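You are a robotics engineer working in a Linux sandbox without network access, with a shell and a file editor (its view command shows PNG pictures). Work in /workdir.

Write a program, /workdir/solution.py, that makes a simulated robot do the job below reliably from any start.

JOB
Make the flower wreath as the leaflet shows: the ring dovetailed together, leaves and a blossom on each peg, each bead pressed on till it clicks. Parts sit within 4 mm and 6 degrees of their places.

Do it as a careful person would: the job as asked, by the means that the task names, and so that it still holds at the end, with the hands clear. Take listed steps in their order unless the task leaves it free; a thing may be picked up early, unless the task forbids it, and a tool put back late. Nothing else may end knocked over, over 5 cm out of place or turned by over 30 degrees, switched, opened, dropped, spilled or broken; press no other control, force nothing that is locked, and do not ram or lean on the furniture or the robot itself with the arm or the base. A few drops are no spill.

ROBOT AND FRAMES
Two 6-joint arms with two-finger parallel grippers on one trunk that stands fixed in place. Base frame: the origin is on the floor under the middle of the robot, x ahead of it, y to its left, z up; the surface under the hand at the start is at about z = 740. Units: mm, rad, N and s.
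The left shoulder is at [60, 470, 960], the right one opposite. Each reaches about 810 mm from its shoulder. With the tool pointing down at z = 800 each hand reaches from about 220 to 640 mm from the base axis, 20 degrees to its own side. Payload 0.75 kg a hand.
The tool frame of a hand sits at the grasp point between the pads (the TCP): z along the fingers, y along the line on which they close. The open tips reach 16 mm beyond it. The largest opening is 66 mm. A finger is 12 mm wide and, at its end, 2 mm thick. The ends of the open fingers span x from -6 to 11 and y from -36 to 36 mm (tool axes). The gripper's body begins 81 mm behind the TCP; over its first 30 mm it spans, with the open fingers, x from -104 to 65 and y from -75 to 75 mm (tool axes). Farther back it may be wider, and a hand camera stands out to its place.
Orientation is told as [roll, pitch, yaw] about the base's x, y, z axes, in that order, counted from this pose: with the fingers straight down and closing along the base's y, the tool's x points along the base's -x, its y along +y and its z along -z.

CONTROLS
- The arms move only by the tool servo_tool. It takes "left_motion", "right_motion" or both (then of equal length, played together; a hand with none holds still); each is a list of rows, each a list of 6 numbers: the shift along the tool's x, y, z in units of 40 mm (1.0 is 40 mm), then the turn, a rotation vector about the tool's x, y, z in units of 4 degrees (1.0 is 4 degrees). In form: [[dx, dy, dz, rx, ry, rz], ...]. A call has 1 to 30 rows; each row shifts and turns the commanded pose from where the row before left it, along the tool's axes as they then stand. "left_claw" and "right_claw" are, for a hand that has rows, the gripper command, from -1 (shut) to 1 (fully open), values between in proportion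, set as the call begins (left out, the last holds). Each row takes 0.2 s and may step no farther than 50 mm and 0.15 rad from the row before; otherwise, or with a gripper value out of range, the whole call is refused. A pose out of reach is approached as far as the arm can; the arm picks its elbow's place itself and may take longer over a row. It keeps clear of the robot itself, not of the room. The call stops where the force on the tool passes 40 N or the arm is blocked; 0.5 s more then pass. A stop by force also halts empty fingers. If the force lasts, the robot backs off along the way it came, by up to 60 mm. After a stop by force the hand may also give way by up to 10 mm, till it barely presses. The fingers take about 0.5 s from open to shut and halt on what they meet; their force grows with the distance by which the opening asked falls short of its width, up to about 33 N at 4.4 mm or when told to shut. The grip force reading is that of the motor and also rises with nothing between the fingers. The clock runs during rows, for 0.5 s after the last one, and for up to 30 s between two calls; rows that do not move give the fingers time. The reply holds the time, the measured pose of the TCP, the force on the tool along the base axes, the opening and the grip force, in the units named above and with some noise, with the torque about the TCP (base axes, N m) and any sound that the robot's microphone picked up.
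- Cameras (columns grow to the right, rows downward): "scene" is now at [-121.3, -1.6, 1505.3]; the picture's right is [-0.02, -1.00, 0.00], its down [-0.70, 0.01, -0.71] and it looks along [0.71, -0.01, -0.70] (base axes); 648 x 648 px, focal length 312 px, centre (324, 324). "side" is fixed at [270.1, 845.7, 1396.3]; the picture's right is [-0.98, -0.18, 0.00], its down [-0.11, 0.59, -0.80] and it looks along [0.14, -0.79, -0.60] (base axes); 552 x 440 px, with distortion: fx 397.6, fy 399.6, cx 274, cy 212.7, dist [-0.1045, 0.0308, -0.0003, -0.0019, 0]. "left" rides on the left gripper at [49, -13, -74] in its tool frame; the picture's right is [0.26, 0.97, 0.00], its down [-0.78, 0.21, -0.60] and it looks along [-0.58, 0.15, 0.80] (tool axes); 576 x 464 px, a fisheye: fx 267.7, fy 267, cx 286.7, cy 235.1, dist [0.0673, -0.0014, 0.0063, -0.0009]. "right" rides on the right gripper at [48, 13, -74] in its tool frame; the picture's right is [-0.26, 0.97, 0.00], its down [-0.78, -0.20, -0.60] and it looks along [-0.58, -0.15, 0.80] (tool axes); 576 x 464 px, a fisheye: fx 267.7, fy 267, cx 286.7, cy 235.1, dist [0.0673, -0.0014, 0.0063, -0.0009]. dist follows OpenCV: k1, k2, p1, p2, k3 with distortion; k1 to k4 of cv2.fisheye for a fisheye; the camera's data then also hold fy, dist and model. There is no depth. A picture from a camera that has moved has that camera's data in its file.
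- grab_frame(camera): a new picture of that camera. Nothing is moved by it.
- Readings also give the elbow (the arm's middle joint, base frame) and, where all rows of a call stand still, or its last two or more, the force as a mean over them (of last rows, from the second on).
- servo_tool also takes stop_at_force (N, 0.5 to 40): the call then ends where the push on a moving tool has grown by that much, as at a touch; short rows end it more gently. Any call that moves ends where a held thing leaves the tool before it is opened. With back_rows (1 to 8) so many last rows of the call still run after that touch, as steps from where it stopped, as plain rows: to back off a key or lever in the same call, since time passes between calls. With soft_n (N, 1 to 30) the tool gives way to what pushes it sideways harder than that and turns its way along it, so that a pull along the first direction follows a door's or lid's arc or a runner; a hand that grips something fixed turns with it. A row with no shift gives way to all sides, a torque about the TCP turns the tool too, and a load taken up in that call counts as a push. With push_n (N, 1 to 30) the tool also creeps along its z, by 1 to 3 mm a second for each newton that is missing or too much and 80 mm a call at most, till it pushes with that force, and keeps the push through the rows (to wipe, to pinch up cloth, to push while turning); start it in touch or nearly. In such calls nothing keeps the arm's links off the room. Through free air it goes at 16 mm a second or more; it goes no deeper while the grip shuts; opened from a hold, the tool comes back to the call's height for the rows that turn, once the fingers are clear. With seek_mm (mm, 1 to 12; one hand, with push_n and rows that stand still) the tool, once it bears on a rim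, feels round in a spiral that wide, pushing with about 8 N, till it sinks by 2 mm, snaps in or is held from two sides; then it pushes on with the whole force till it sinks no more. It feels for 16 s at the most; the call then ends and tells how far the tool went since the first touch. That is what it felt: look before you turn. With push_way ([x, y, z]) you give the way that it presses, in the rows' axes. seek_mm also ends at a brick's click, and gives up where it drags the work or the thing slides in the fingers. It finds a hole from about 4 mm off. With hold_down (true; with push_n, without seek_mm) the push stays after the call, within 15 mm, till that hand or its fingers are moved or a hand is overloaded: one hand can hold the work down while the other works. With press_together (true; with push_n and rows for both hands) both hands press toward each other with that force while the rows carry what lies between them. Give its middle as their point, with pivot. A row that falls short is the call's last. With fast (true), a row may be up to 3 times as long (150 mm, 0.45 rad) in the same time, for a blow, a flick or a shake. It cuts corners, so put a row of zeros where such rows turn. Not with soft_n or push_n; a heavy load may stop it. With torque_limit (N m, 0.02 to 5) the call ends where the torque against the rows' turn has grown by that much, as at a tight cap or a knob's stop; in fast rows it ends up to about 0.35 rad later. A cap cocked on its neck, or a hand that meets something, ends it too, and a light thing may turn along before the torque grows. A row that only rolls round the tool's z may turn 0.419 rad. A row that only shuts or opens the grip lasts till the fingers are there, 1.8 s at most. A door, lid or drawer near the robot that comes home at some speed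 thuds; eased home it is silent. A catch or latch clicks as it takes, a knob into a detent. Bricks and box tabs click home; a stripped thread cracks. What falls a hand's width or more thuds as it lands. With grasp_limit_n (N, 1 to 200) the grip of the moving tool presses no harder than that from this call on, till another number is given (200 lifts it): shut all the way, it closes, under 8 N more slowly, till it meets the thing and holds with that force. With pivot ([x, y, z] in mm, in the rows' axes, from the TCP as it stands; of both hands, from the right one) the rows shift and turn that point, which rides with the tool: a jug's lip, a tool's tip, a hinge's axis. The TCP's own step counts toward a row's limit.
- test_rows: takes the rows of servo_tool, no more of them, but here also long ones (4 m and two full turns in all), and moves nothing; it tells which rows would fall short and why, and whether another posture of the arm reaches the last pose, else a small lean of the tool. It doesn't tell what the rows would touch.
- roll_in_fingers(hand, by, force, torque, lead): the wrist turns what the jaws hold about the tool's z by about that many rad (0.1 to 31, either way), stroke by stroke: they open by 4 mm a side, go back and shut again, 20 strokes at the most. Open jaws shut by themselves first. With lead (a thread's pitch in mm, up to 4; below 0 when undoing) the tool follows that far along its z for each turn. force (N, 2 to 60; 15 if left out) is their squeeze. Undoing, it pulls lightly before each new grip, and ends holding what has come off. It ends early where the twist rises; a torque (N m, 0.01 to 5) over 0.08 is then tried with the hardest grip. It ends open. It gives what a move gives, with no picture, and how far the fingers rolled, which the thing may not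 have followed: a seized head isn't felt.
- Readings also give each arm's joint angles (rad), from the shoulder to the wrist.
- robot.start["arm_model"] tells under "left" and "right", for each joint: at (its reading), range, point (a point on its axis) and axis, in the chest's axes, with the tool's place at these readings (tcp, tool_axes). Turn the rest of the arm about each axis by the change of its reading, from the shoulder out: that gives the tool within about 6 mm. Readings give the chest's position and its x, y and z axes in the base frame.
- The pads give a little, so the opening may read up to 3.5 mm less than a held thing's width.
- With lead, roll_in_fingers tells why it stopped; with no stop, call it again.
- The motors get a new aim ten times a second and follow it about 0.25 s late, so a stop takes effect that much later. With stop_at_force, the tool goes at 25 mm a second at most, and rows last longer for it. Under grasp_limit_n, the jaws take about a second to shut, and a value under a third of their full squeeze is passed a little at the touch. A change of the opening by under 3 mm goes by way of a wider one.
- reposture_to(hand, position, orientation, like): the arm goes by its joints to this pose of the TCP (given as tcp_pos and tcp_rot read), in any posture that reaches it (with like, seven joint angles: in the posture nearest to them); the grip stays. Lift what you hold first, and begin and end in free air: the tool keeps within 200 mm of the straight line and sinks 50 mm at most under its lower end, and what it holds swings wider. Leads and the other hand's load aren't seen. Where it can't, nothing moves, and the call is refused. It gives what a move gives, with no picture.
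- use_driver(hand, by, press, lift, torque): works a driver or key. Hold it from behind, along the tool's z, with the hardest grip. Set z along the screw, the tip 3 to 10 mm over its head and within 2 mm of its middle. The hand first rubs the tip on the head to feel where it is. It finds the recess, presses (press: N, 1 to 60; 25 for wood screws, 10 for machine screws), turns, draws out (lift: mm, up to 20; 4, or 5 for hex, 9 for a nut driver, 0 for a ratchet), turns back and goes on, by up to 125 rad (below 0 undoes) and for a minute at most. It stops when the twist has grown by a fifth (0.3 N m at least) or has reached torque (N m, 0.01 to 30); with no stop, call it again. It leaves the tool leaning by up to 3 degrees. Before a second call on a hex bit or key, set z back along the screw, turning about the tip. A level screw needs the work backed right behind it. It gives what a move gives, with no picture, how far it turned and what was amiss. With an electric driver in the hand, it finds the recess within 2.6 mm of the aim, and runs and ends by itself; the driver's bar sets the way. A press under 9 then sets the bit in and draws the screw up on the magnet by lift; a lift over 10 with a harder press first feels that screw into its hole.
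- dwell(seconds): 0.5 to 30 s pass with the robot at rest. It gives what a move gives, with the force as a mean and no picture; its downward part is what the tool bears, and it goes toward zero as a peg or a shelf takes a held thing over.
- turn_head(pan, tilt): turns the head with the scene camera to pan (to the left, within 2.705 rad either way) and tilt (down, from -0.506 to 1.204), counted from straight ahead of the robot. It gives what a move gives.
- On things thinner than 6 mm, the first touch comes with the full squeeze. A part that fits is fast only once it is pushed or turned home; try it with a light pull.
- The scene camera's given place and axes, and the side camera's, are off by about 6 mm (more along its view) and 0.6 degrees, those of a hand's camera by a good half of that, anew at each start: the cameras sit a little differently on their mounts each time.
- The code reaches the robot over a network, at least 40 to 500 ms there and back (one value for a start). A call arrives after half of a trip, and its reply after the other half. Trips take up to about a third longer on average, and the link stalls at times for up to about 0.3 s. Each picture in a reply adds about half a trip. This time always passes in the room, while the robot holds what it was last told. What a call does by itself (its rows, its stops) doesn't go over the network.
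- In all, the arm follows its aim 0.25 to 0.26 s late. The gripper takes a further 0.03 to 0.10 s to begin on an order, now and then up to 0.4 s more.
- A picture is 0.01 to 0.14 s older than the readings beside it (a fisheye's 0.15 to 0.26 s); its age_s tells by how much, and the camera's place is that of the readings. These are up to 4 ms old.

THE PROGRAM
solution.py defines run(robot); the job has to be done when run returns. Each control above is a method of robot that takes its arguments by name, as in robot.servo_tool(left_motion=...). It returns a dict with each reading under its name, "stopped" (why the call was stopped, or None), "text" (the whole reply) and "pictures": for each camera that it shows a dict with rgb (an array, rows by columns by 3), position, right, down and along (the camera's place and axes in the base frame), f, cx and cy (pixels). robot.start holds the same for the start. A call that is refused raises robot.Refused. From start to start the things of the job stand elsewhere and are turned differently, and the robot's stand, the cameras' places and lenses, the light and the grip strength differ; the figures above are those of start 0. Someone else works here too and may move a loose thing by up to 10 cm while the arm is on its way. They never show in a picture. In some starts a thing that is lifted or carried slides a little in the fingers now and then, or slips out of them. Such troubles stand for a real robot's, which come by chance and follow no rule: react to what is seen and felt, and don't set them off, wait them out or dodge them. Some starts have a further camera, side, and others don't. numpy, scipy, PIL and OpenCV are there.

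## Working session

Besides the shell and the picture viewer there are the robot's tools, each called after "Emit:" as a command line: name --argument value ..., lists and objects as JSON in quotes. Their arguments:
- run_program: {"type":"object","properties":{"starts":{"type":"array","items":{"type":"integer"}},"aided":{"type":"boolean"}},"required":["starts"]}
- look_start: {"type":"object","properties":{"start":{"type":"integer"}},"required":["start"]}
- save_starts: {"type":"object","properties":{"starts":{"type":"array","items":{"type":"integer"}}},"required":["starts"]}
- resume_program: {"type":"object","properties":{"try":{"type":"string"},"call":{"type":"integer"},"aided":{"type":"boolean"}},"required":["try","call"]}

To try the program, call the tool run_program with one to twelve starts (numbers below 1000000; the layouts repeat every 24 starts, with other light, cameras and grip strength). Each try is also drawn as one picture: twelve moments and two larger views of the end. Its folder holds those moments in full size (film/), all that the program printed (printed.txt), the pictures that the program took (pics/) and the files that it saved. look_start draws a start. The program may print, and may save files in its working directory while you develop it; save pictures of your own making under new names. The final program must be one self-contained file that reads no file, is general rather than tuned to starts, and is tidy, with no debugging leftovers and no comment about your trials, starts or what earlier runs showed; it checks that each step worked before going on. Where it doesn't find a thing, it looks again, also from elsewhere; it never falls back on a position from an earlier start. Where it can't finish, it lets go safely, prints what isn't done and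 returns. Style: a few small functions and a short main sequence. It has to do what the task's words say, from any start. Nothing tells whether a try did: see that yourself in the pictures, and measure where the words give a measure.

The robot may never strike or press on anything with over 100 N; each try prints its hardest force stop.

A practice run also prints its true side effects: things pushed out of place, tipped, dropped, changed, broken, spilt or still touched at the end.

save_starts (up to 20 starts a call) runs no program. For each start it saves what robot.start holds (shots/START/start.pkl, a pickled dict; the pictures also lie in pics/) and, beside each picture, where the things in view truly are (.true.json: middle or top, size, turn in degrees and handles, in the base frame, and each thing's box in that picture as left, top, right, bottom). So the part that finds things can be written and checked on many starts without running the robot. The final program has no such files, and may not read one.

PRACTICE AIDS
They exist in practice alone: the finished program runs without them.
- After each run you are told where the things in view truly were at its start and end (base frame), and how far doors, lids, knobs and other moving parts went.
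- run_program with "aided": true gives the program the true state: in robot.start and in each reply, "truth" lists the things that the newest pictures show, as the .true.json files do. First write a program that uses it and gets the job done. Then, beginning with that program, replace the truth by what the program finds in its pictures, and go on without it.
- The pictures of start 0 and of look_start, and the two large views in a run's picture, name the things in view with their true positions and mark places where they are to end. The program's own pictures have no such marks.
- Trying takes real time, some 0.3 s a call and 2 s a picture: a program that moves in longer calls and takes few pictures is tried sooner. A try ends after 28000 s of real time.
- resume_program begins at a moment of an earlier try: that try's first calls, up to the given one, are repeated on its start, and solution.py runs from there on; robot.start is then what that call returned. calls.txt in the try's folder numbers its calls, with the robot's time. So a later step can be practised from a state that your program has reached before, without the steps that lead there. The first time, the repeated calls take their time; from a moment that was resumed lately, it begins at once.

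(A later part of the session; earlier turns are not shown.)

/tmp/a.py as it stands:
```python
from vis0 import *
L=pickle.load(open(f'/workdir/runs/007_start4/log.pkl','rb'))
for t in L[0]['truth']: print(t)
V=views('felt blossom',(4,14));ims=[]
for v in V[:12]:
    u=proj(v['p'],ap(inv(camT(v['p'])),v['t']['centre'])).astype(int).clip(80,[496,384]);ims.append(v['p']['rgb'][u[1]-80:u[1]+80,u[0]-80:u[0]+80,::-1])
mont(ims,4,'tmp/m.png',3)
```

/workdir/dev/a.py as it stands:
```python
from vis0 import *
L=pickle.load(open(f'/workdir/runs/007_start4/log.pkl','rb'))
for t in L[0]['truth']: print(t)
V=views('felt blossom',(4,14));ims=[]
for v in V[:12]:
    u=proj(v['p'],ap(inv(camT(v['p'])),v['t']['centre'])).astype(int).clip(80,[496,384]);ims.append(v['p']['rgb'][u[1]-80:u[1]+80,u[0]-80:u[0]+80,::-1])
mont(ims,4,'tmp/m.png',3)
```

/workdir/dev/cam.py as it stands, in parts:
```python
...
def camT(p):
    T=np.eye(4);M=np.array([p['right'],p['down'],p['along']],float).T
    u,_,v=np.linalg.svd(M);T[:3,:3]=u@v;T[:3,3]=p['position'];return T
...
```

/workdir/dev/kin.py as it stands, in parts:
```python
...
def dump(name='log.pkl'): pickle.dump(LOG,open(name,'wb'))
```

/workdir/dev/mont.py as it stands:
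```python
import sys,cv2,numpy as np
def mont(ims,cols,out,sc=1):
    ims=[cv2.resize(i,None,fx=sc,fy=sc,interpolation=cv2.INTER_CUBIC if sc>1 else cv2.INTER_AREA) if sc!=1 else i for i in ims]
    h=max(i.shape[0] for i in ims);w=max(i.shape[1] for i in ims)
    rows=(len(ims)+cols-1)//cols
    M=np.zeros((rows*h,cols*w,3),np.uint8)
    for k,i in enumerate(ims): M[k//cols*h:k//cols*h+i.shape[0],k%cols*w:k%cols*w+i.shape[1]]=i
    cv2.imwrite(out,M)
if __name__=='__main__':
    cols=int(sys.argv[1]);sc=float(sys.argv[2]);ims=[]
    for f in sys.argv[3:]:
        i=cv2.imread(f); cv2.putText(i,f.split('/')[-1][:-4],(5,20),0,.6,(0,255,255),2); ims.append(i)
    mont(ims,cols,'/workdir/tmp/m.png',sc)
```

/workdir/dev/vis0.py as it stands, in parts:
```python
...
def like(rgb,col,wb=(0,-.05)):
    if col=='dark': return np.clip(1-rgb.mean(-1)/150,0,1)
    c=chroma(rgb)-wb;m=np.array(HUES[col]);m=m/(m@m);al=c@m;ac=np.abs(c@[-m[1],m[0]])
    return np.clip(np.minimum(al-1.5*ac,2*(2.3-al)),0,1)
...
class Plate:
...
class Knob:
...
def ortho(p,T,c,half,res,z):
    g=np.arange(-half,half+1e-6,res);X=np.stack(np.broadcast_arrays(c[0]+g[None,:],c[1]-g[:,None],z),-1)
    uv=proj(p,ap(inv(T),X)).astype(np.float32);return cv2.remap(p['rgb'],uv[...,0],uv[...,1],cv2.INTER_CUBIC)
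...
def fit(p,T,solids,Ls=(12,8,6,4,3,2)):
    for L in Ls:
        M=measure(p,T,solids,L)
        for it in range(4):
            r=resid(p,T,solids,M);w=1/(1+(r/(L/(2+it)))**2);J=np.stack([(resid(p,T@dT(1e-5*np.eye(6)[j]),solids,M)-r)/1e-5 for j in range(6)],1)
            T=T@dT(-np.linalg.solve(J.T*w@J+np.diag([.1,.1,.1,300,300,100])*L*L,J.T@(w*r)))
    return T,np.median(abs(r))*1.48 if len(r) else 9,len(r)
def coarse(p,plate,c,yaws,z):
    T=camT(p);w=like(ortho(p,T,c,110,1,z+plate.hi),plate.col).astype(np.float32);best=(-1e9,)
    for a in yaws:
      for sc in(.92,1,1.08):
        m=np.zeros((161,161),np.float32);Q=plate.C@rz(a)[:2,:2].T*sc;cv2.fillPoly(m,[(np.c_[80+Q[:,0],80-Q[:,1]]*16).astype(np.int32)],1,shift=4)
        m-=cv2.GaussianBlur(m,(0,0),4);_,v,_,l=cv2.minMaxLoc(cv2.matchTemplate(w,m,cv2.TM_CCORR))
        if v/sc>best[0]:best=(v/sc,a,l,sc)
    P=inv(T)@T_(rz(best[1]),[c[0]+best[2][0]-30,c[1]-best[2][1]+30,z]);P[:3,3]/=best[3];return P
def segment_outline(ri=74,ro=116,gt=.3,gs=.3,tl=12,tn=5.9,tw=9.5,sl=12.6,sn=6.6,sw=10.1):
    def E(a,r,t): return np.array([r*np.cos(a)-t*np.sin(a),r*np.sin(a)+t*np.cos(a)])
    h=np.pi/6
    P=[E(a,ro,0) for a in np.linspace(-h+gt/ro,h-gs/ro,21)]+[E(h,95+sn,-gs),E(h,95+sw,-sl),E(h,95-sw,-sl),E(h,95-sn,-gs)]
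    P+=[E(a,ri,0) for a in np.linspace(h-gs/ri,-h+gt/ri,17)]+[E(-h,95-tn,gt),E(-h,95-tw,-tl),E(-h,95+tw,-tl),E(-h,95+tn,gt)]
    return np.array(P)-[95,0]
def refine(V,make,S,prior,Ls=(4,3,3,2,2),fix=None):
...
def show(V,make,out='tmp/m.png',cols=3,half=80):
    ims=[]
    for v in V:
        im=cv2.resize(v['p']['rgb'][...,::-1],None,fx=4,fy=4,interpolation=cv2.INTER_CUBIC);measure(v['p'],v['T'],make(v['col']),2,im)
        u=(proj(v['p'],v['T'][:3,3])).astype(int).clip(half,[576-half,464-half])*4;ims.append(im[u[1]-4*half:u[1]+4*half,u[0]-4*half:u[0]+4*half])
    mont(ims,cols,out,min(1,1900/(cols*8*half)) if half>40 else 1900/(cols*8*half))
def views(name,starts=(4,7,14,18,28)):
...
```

View /workdir/tmp/m.png

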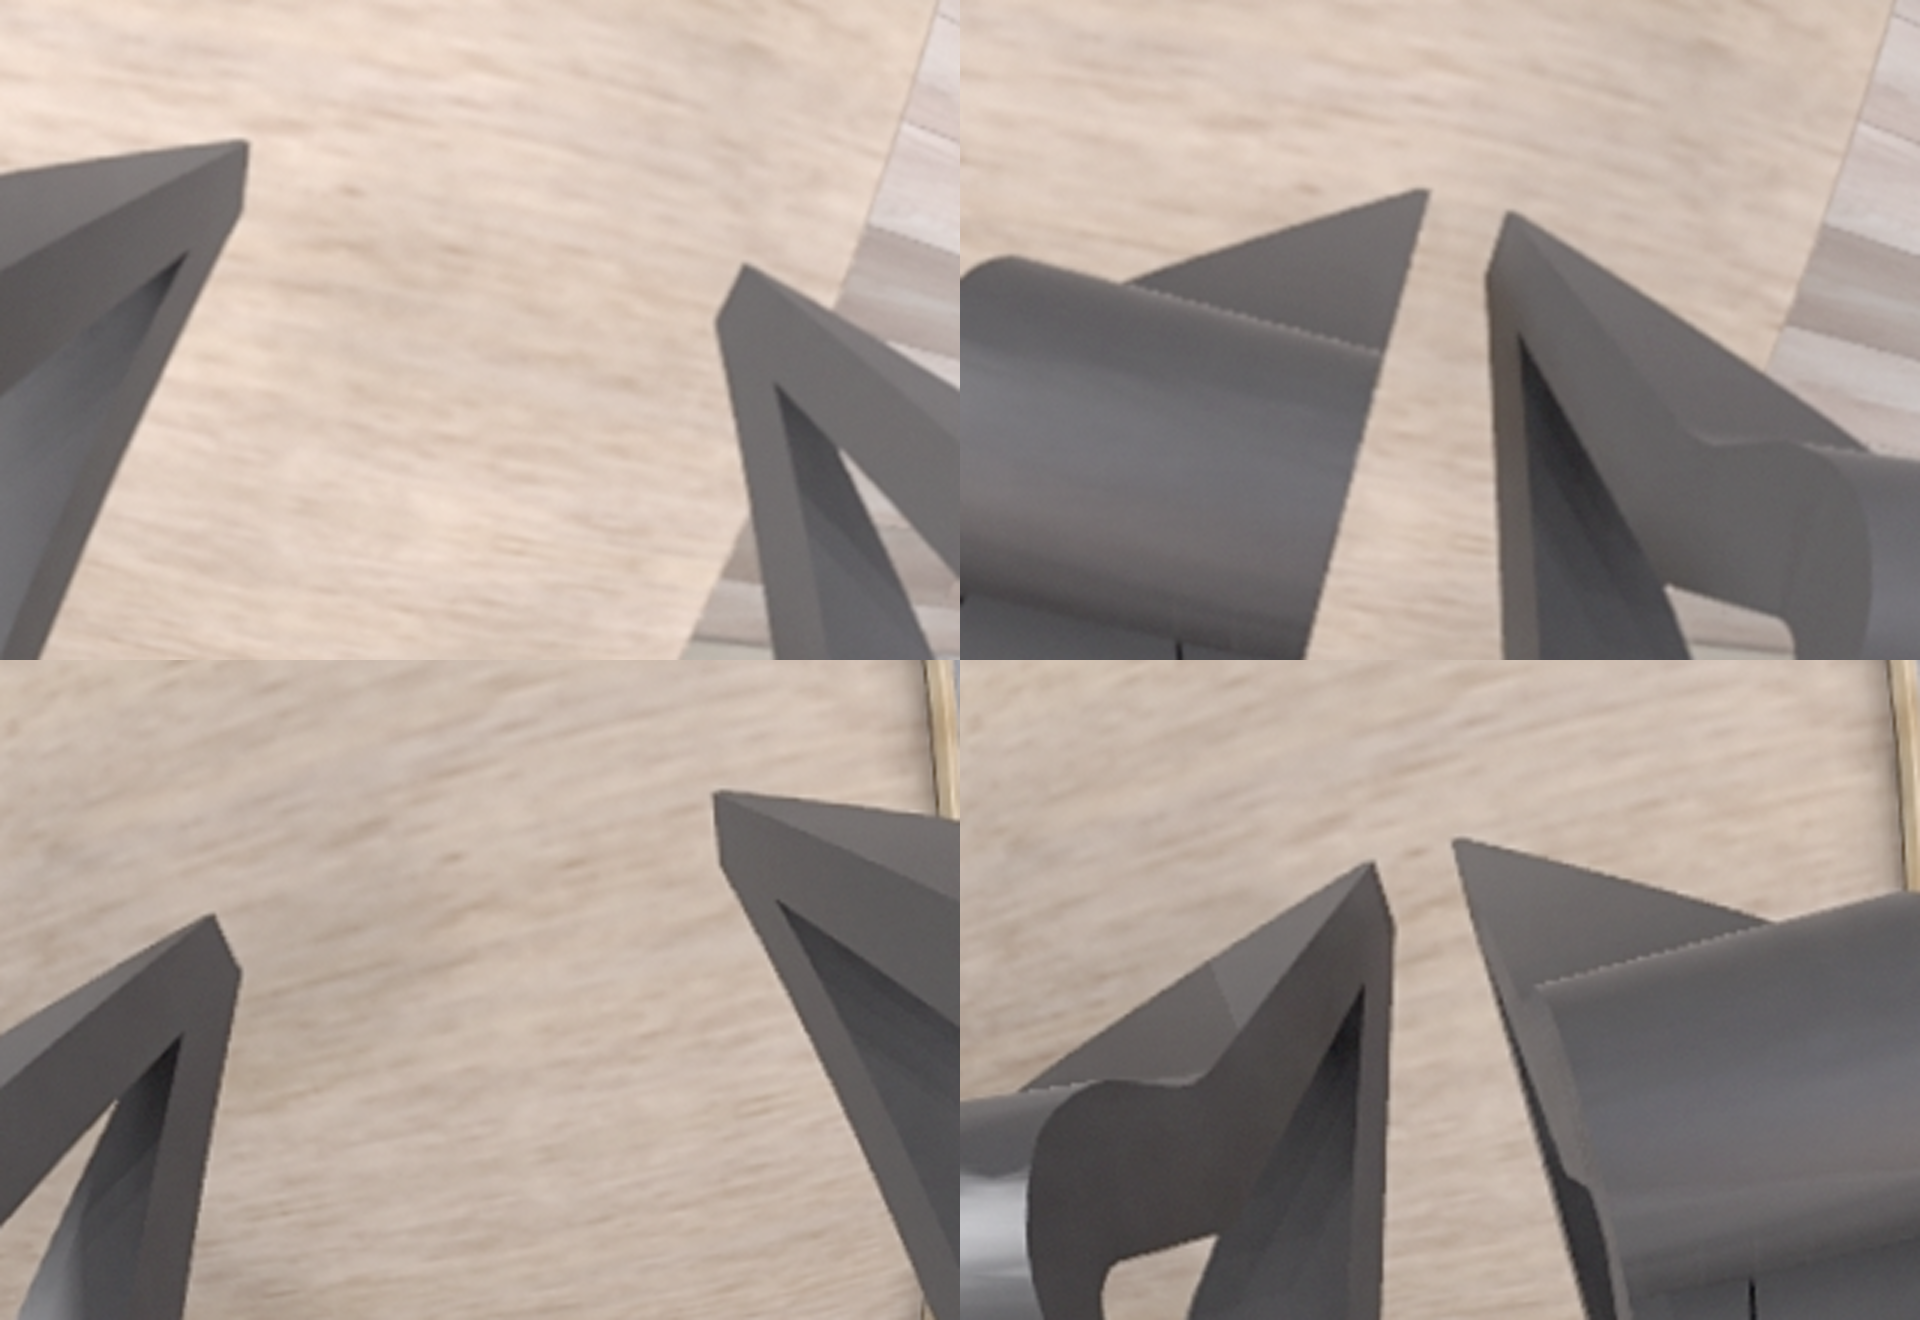

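```bash
cd /workdir; rm -f tmp/m.png; sed -i "s/L\[0\]\['truth'\]/[e for e in L if e['kind']=='truth'][0]['truth']/" dev/a.py dev/vis0.py; python3 dev/a.py | cut -c1-260
```

```text
{'name': 'bow segment', 'centre': [559.0, -52.0, 756.0], 'size': [120.0, 70.0, 26.0], 'yaw': -106.0, 'tilt': 0, 'foot_top_z': [743.0, 769.0]}
{'name': 'ring segment', 'centre': [418.0, -113.0, 758.0], 'size': [120.0, 52.0, 30.0], 'yaw': -37.0, 'tilt': 0, 'foot_top_z': [743.0, 773.0]}
{'name': 'leaf spray', 'centre': [553.0, -258.0, 762.0], 'size': [94.0, 44.0, 4.0], 'yaw': -90.0, 'tilt': 0, 'foot_top_z': [760.0, 764.0]}
{'name': 'felt blossom', 'centre': [486.0, -453.0, 763.0], 'size': [53.0, 52.0, 6.0], 'yaw': -67.0, 'tilt': 0, 'foot_top_z': [760.0, 766.0]}
{'name': 'ring segment', 'centre': [515.0, 228.0, 765.0], 'size': [120.0, 52.0, 30.0], 'yaw': 0.0, 'tilt': 0, 'foot_top_z': [750.0, 780.0]}
{'name': 'leaf spray', 'centre': [473.0, -259.0, 762.0], 'size': [94.0, 44.0, 4.0], 'yaw': -90.0, 'tilt': 0, 'foot_top_z': [760.0, 764.0]}
{'name': 'felt blossom', 'centre': [540.0, -372.0, 763.0], 'size': [53.0, 52.0, 6.0], 'yaw': -44.0, 'tilt': 0, 'foot_top_z': [760.0, 766.0]}
{'name': 'ring segment', 'centre': [633.0, 322.0, 762.0], 'size': [120.0, 52.0, 30.0], 'yaw': -157.0, 'tilt': 7, 'foot_top_z': [739.0, 785.0]}
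{'name': 'leaf spray', 'centre': [393.0, -259.0, 762.0], 'size': [94.0, 44.0, 4.0], 'yaw': -90.0, 'tilt': 0, 'foot_top_z': [760.0, 764.0]}
{'name': 'felt blossom', 'centre': [434.0, -372.0, 763.0], 'size': [53.0, 52.0, 6.0], 'yaw': -21.0, 'tilt': 0, 'foot_top_z': [760.0, 766.0]}
{'name': 'ring segment', 'centre': [339.0, 482.0, 755.0], 'size': [120.0, 52.0, 30.0], 'yaw': -107.0, 'tilt': 0, 'foot_top_z': [740.0, 770.0]}
{'name': 'leaf spray', 'centre': [313.0, -260.0, 762.0], 'size': [94.0, 44.0, 4.0], 'yaw': -90.0, 'tilt': 0, 'foot_top_z': [760.0, 764.0]}
{'name': 'felt blossom', 'centre': [384.0, -453.0, 763.0], 'size': [53.0, 52.0, 6.0], 'yaw': 2.0, 'tilt': 0, 'foot_top_z': [760.0, 766.0]}
{'name': 'ring segment', 'centre': [421.0, 44.0, 758.0], 'size': [120.0, 52.0, 30.0], 'yaw': 92.0, 'tilt': 0, 'foot_top_z': [743.0, 773.0]}
{'name': 'leaf spray', 'centre': [350.0, 316.0, 762.0], 'size': [94.0, 44.0, 4.0], 'yaw': 0.0, 'tilt': 0, 'foot_top_z': [760.0, 764.0]}
{'name': 'felt blossom', 'centre': [328.0, -373.0, 763.0], 'size': [53.0, 52.0, 6.0], 'yaw': 25.0, 'tilt': 0, 'foot_top_z': [760.0, 766.0]}
```

View /workdir/tmp/m.png

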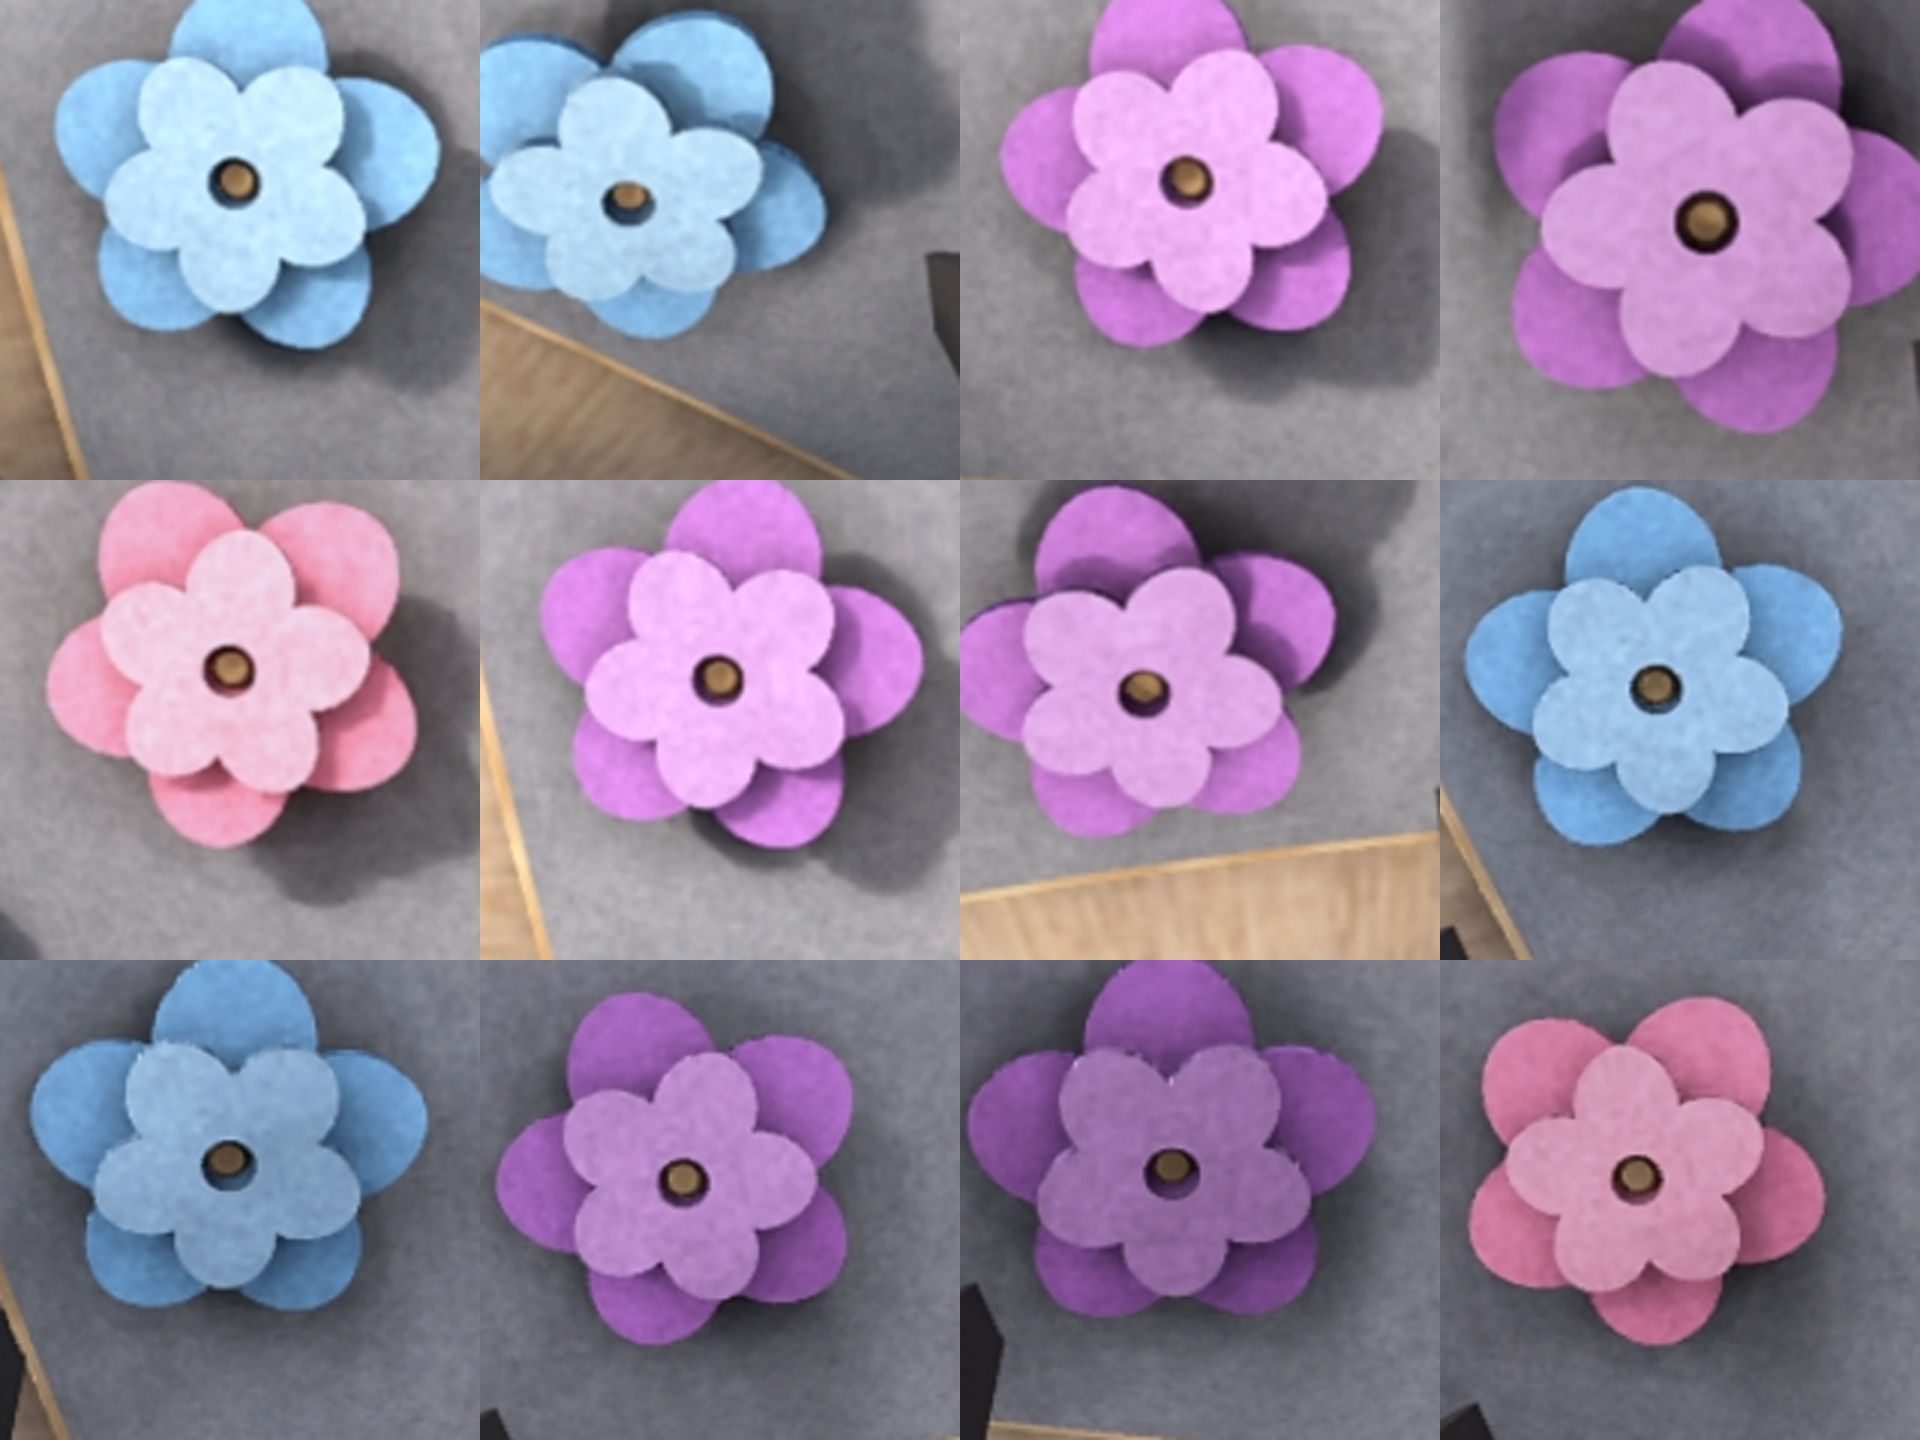

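```bash
cd /workdir; rm -f tmp/m.png; cat > dev/shapes0.py <<'E'
from vis0 import *
def petals(c,a,b,turn=0):
    t=np.radians(np.linspace(-36,36,13)[:-1]);t=np.radians(36)*np.sin(t/np.radians(36)*1.2)/np.sin(1.2)
    A=(np.cos(t)/a)**2+(np.sin(t)/b)**2;B=c*np.cos(t)/a**2;r=(B+np.sqrt(np.maximum(B*B-A*((c/a)**2-1),0)))/A
    t=np.concatenate([t+k*2*np.pi/5+turn for k in range(5)]);return np.tile(r,5)[:,None]*np.c_[np.cos(t),np.sin(t)]
def blossom(S,col): return [Plate(petals(27.5-S[0],S[0],S[1]),0,S[2],col),Plate(petals(S[3]-S[4],S[4],S[5],np.pi/5),S[2],S[6],col,100)]
def leaf(S,col='leaf'):
    Q=np.vstack([[47,0],np.reshape(S,(-1,2))]);H=np.vstack([Q,(Q*[-1,1])[:0:-1]]);return [Plate(np.vstack([H,-H]),0,4,'leaf',200)]
def seg(S,col='wood'): return [Plate(segment_outline(),0,8.7,'wood',160),Knob([(S[0]*1.414,9),(S[0]*1.414,S[1])],None,4),Knob([(S[2],14),(S[2],S[3]),(S[4],S[5])],'peg')]
E
cat > dev/a.py <<'E'
from shapes0 import *
out={}
V=views('felt blossom');S=[13,10.5,3,19,9,7.3,6]
for v in V:
    v['col']={25:'blue',2:'purple',-21:'pink',-44:'blue',-67:'purple'}[min((25,2,-21,-44,-67),key=lambda a:abs(a-v['t']['yaw']))]
    so=blossom(S,v['col']);T=coarse(v['p'],so[0],v['t']['centre'],np.radians(np.arange(0,72,6)),760);v['T'],v['rms'],v['n']=fit(v['p'],T,so,(6,4,3,3))
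S=refine(V,blossom,S,1);print('blossom',S,np.array([v['rms'] for v in V]),np.ptp(blossom(S,'blue')[0].C,axis=0));out['b']=(S,V)
show(V[:3],lambda c:blossom(S,c),'tmp/m1.png')
V=views('leaf spray');S=np.ravel([(43,3.7),(38,6.5),(33,8),(29,8.7),(32,12),(34,16.5),(35,21.3),(30,22.2),(25,21.8),(20,20),(15,16.5),(10.3,10.2)])
for v in V:
    v['col']='leaf';so=leaf(S);T=coarse(v['p'],so[0],v['t']['centre'],np.radians(v['t']['yaw']+np.arange(-8,9,4)),760);v['T'],v['rms'],v['n']=fit(v['p'],T,so)
S=refine(V,leaf,S,.1);print('leaf',S.round(1).reshape(-1,2).tolist(),np.array([v['rms'] for v in V]));out['l']=(S,V)
show(V[:3],lambda c:leaf(S,c),'tmp/m2.png',half=120)
V=views('ring segment');S=[4,13,3,28,2,30]
for v in V:
    v['col']='wood';so=seg(S);T=coarse(v['p'],so[0],v['t']['centre'],np.radians(v['t']['yaw']+90+np.arange(-8,9,4)),v['t']['centre'][2]-15);v['T'],v['rms'],v['n']=fit(v['p'],T,so,(16,12,8,6,4,3,2))
S=refine([v for v in V if v['rms']<.4],seg,S,1,(3,2,2));print('seg',S,np.array([v['rms'] for v in V]),[v['n'] for v in V]);out['s']=(S,V)
show(V[2:7:2],lambda c:seg(S,c),'tmp/m3.png',half=120)
for S,V in out.values():
    for v in V: v['p'].pop('f32');v['p'].pop('fm')
pickle.dump(out,open('tmp/fits.pkl','wb'))
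mont([cv2.imread(f'tmp/m{k}.png') for k in(1,2,3)],1,'tmp/m.png',.9)
E
time python3 dev/a.py
```

```text
numpy/_core/fromnumeric.py:3860: RuntimeWarning: Mean of empty slice.
  return _methods._mean(a, axis=axis, dtype=dtype,
numpy/_core/_methods.py:144: RuntimeWarning: invalid value encountered in scalar divide
  ret = ret.dtype.type(ret / rcount)
Traceback (most recent call last):
  File "/workdir/dev/a.py", line 7, in <module>
    S=refine(V,blossom,S,1);print('blossom',S,np.array([v['rms'] for v in V]),np.ptp(blossom(S,'blue')[0].C,axis=0));out['b']=(S,V)
  File "/workdir/dev/vis0.py", line 112, in refine
    A=np.linalg.solve(Jp.T@Jp+np.diag([0,0,0,1,1,1])*v.get('damp',1),Jp.T);v['u']=(A,Js,r*w);Jr=Js-Jp@(A@Js);H+=Js.T@Jr;b+=Jr.T@(r*w);v['rms']=np.median(abs(r))*1.48
numpy.linalg.LinAlgError: Singular matrix

real	0m5.002s
user	0m4.327s
sys	0m0.463s
```

```bash
cd /workdir; python3 - <<'E'
import re
s=open('dev/a.py').read()
s=re.sub(r"    v\['col'\]=\{25.*\n","    v['col']=max(('blue','pink','purple'),key=lambda c:like(ortho(v['p'],camT(v['p']),v['t']['centre'],20,1,765),c).sum())\n",s)
s=s.replace("S=refine(V,blossom","print([(v['col'],v['t']['yaw'],v['n']) for v in V[::2]])\nS=refine(V,blossom")
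open('dev/a.py','w').write(s)
E
time python3 dev/a.py
```

```text
[('blue', -67.0, 145), ('purple', -44.0, 154), ('pink', -21.0, 148), ('purple', 2.0, 130), ('blue', -68.0, 149), ('pink', -22.0, 147), ('blue', -67.0, 175), ('purple', -44.0, 160), ('pink', -21.0, 167), ('blue', -70.0, 173), ('purple', -47.0, 178), ('pink', -24.0, 183), ('purple', -1.0, 175), ('blue', 22.0, 179), ('blue', -67.0, 167), ('purple', -44.0, 161), ('pink', -21.0, 178), ('purple', 2.0, 132)]
blossom [13.38 10.72  2.86 18.79  8.94  7.16  5.77] [0.2  0.14 0.18 0.18 0.15 0.17 0.14 0.14 0.15 0.16 0.16 0.16 0.18 0.16 0.16 0.15 0.15 0.17 0.18 0.15 0.19 0.16 0.16 0.18 0.13 0.15 0.13 0.18 0.16 0.14 0.17 0.19 0.18 0.15 0.14] [51.33 53.05]
leaf [[42.9, 3.6], [38.0, 6.7], [33.1, 8.4], [29.1, 8.8], [31.8, 12.2], [33.8, 16.6], [35.2, 21.2], [30.0, 22.1], [24.8, 22.3], [19.5, 20.7], [14.7, 16.8], [10.3, 10.2]] [0.15 0.17 0.18 0.17 0.15 0.17 0.17 0.23 0.18 0.21 0.17 0.15 0.21 0.19 0.16 0.13 0.13 0.17 0.15 0.19 0.19 0.16 0.21 0.15 0.19 0.17 0.16 0.17 0.15 0.16 0.16 0.15 0.21 0.2  0.21 0.14 0.2  0.17 0.18 0.16 0.14 0.14 0.17
 0.12 0.16 0.15 0.14 0.14 0.17 0.15 0.17 0.18 0.21 0.21 0.19 0.18 0.19 0.16 0.19 0.15 0.16 0.14 0.2  0.17 0.17 0.13 0.2  0.17 0.17 0.13 0.16 0.13 0.17 0.2  0.2  0.21 0.25 0.22 0.21]
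seg [ 4.   13.    2.88 28.13  1.82 29.95] [0.37 0.44 0.32 0.36 0.5  0.5  0.19 0.21 0.36 0.44 0.31 0.3  0.38 0.36 0.27 0.28 0.34 0.4  0.32 0.23 0.3  0.27 0.2  0.22 0.19 0.26 0.24 0.2  0.23 0.22 0.24 0.24 0.21 0.18 0.27 0.23 0.18 0.2  0.2  0.26 0.28 0.34 0.25
 0.24 0.27 0.23 0.28 0.32 0.25 0.24 0.3  0.22 0.19 0.33 0.35 0.31 0.2  0.21 0.22 0.38 0.28 0.26 0.31 0.28 0.32 0.31 0.23 0.22 0.2  0.28 0.26 0.27 0.33 0.28 0.19 0.18 0.24 0.32 0.32 0.23 0.54 0.54 0.3  0.32 0.28 0.31
 0.26 0.28 0.22 0.25 0.31 0.32 0.29 0.14 0.15 0.41 0.26 0.19 0.25 0.42 0.44 0.15 0.2  0.31 0.31 0.32 0.31 0.24 0.29 0.34 0.25 0.25 0.29 0.26 0.29 0.3  0.22 0.26 0.26 0.29 0.32 0.3  0.23 0.24 0.25 0.27 0.3 ] [159, 152, 161, 169, 174, 169, 192, 196, 167, 168, 168, 161, 164, 167, 171, 169, 168, 169, 169, 172, 133, 155, 152, 170, 151, 150, 147, 165, 150, 140, 165, 147, 227, 208, 182, 203, 225, 232, 163, 152, 150, 136, 162, 159, 147, 144, 148, 144, 149, 166, 143, 215, 222, 221, 217, 162, 196, 198, 187, 136, 133, 158, 136, 138, 149, 150, 146, 157, 115, 147, 155, 149, 156, 148, 211, 175, 161, 139, 139, 143, 162, 175, 165, 176, 154, 168, 163, 159, 168, 160, 167, 172, 151, 208, 248, 163, 155, 159, 164, 167, 178, 188, 202, 177, 178, 179, 172, 142, 153, 177, 97, 171, 176, 171, 172, 135, 154, 149, 172, 149, 153, 147, 179, 146, 147, 151, 152]Traceback (most recent call last):
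  File "/workdir/dev/a.py", line 22, in <module>
    pickle.dump(out,open('tmp/fits.pkl','wb'))
    ~~~~~~~~~~~^^^^^^^^^^^^^^^^^^^^^^^^^^^^^^^
AttributeError: Can't get local object 'Plate.edges.<locals>.<lambda>'

real	0m22.340s
user	0m21.315s
sys	0m1.255s
```

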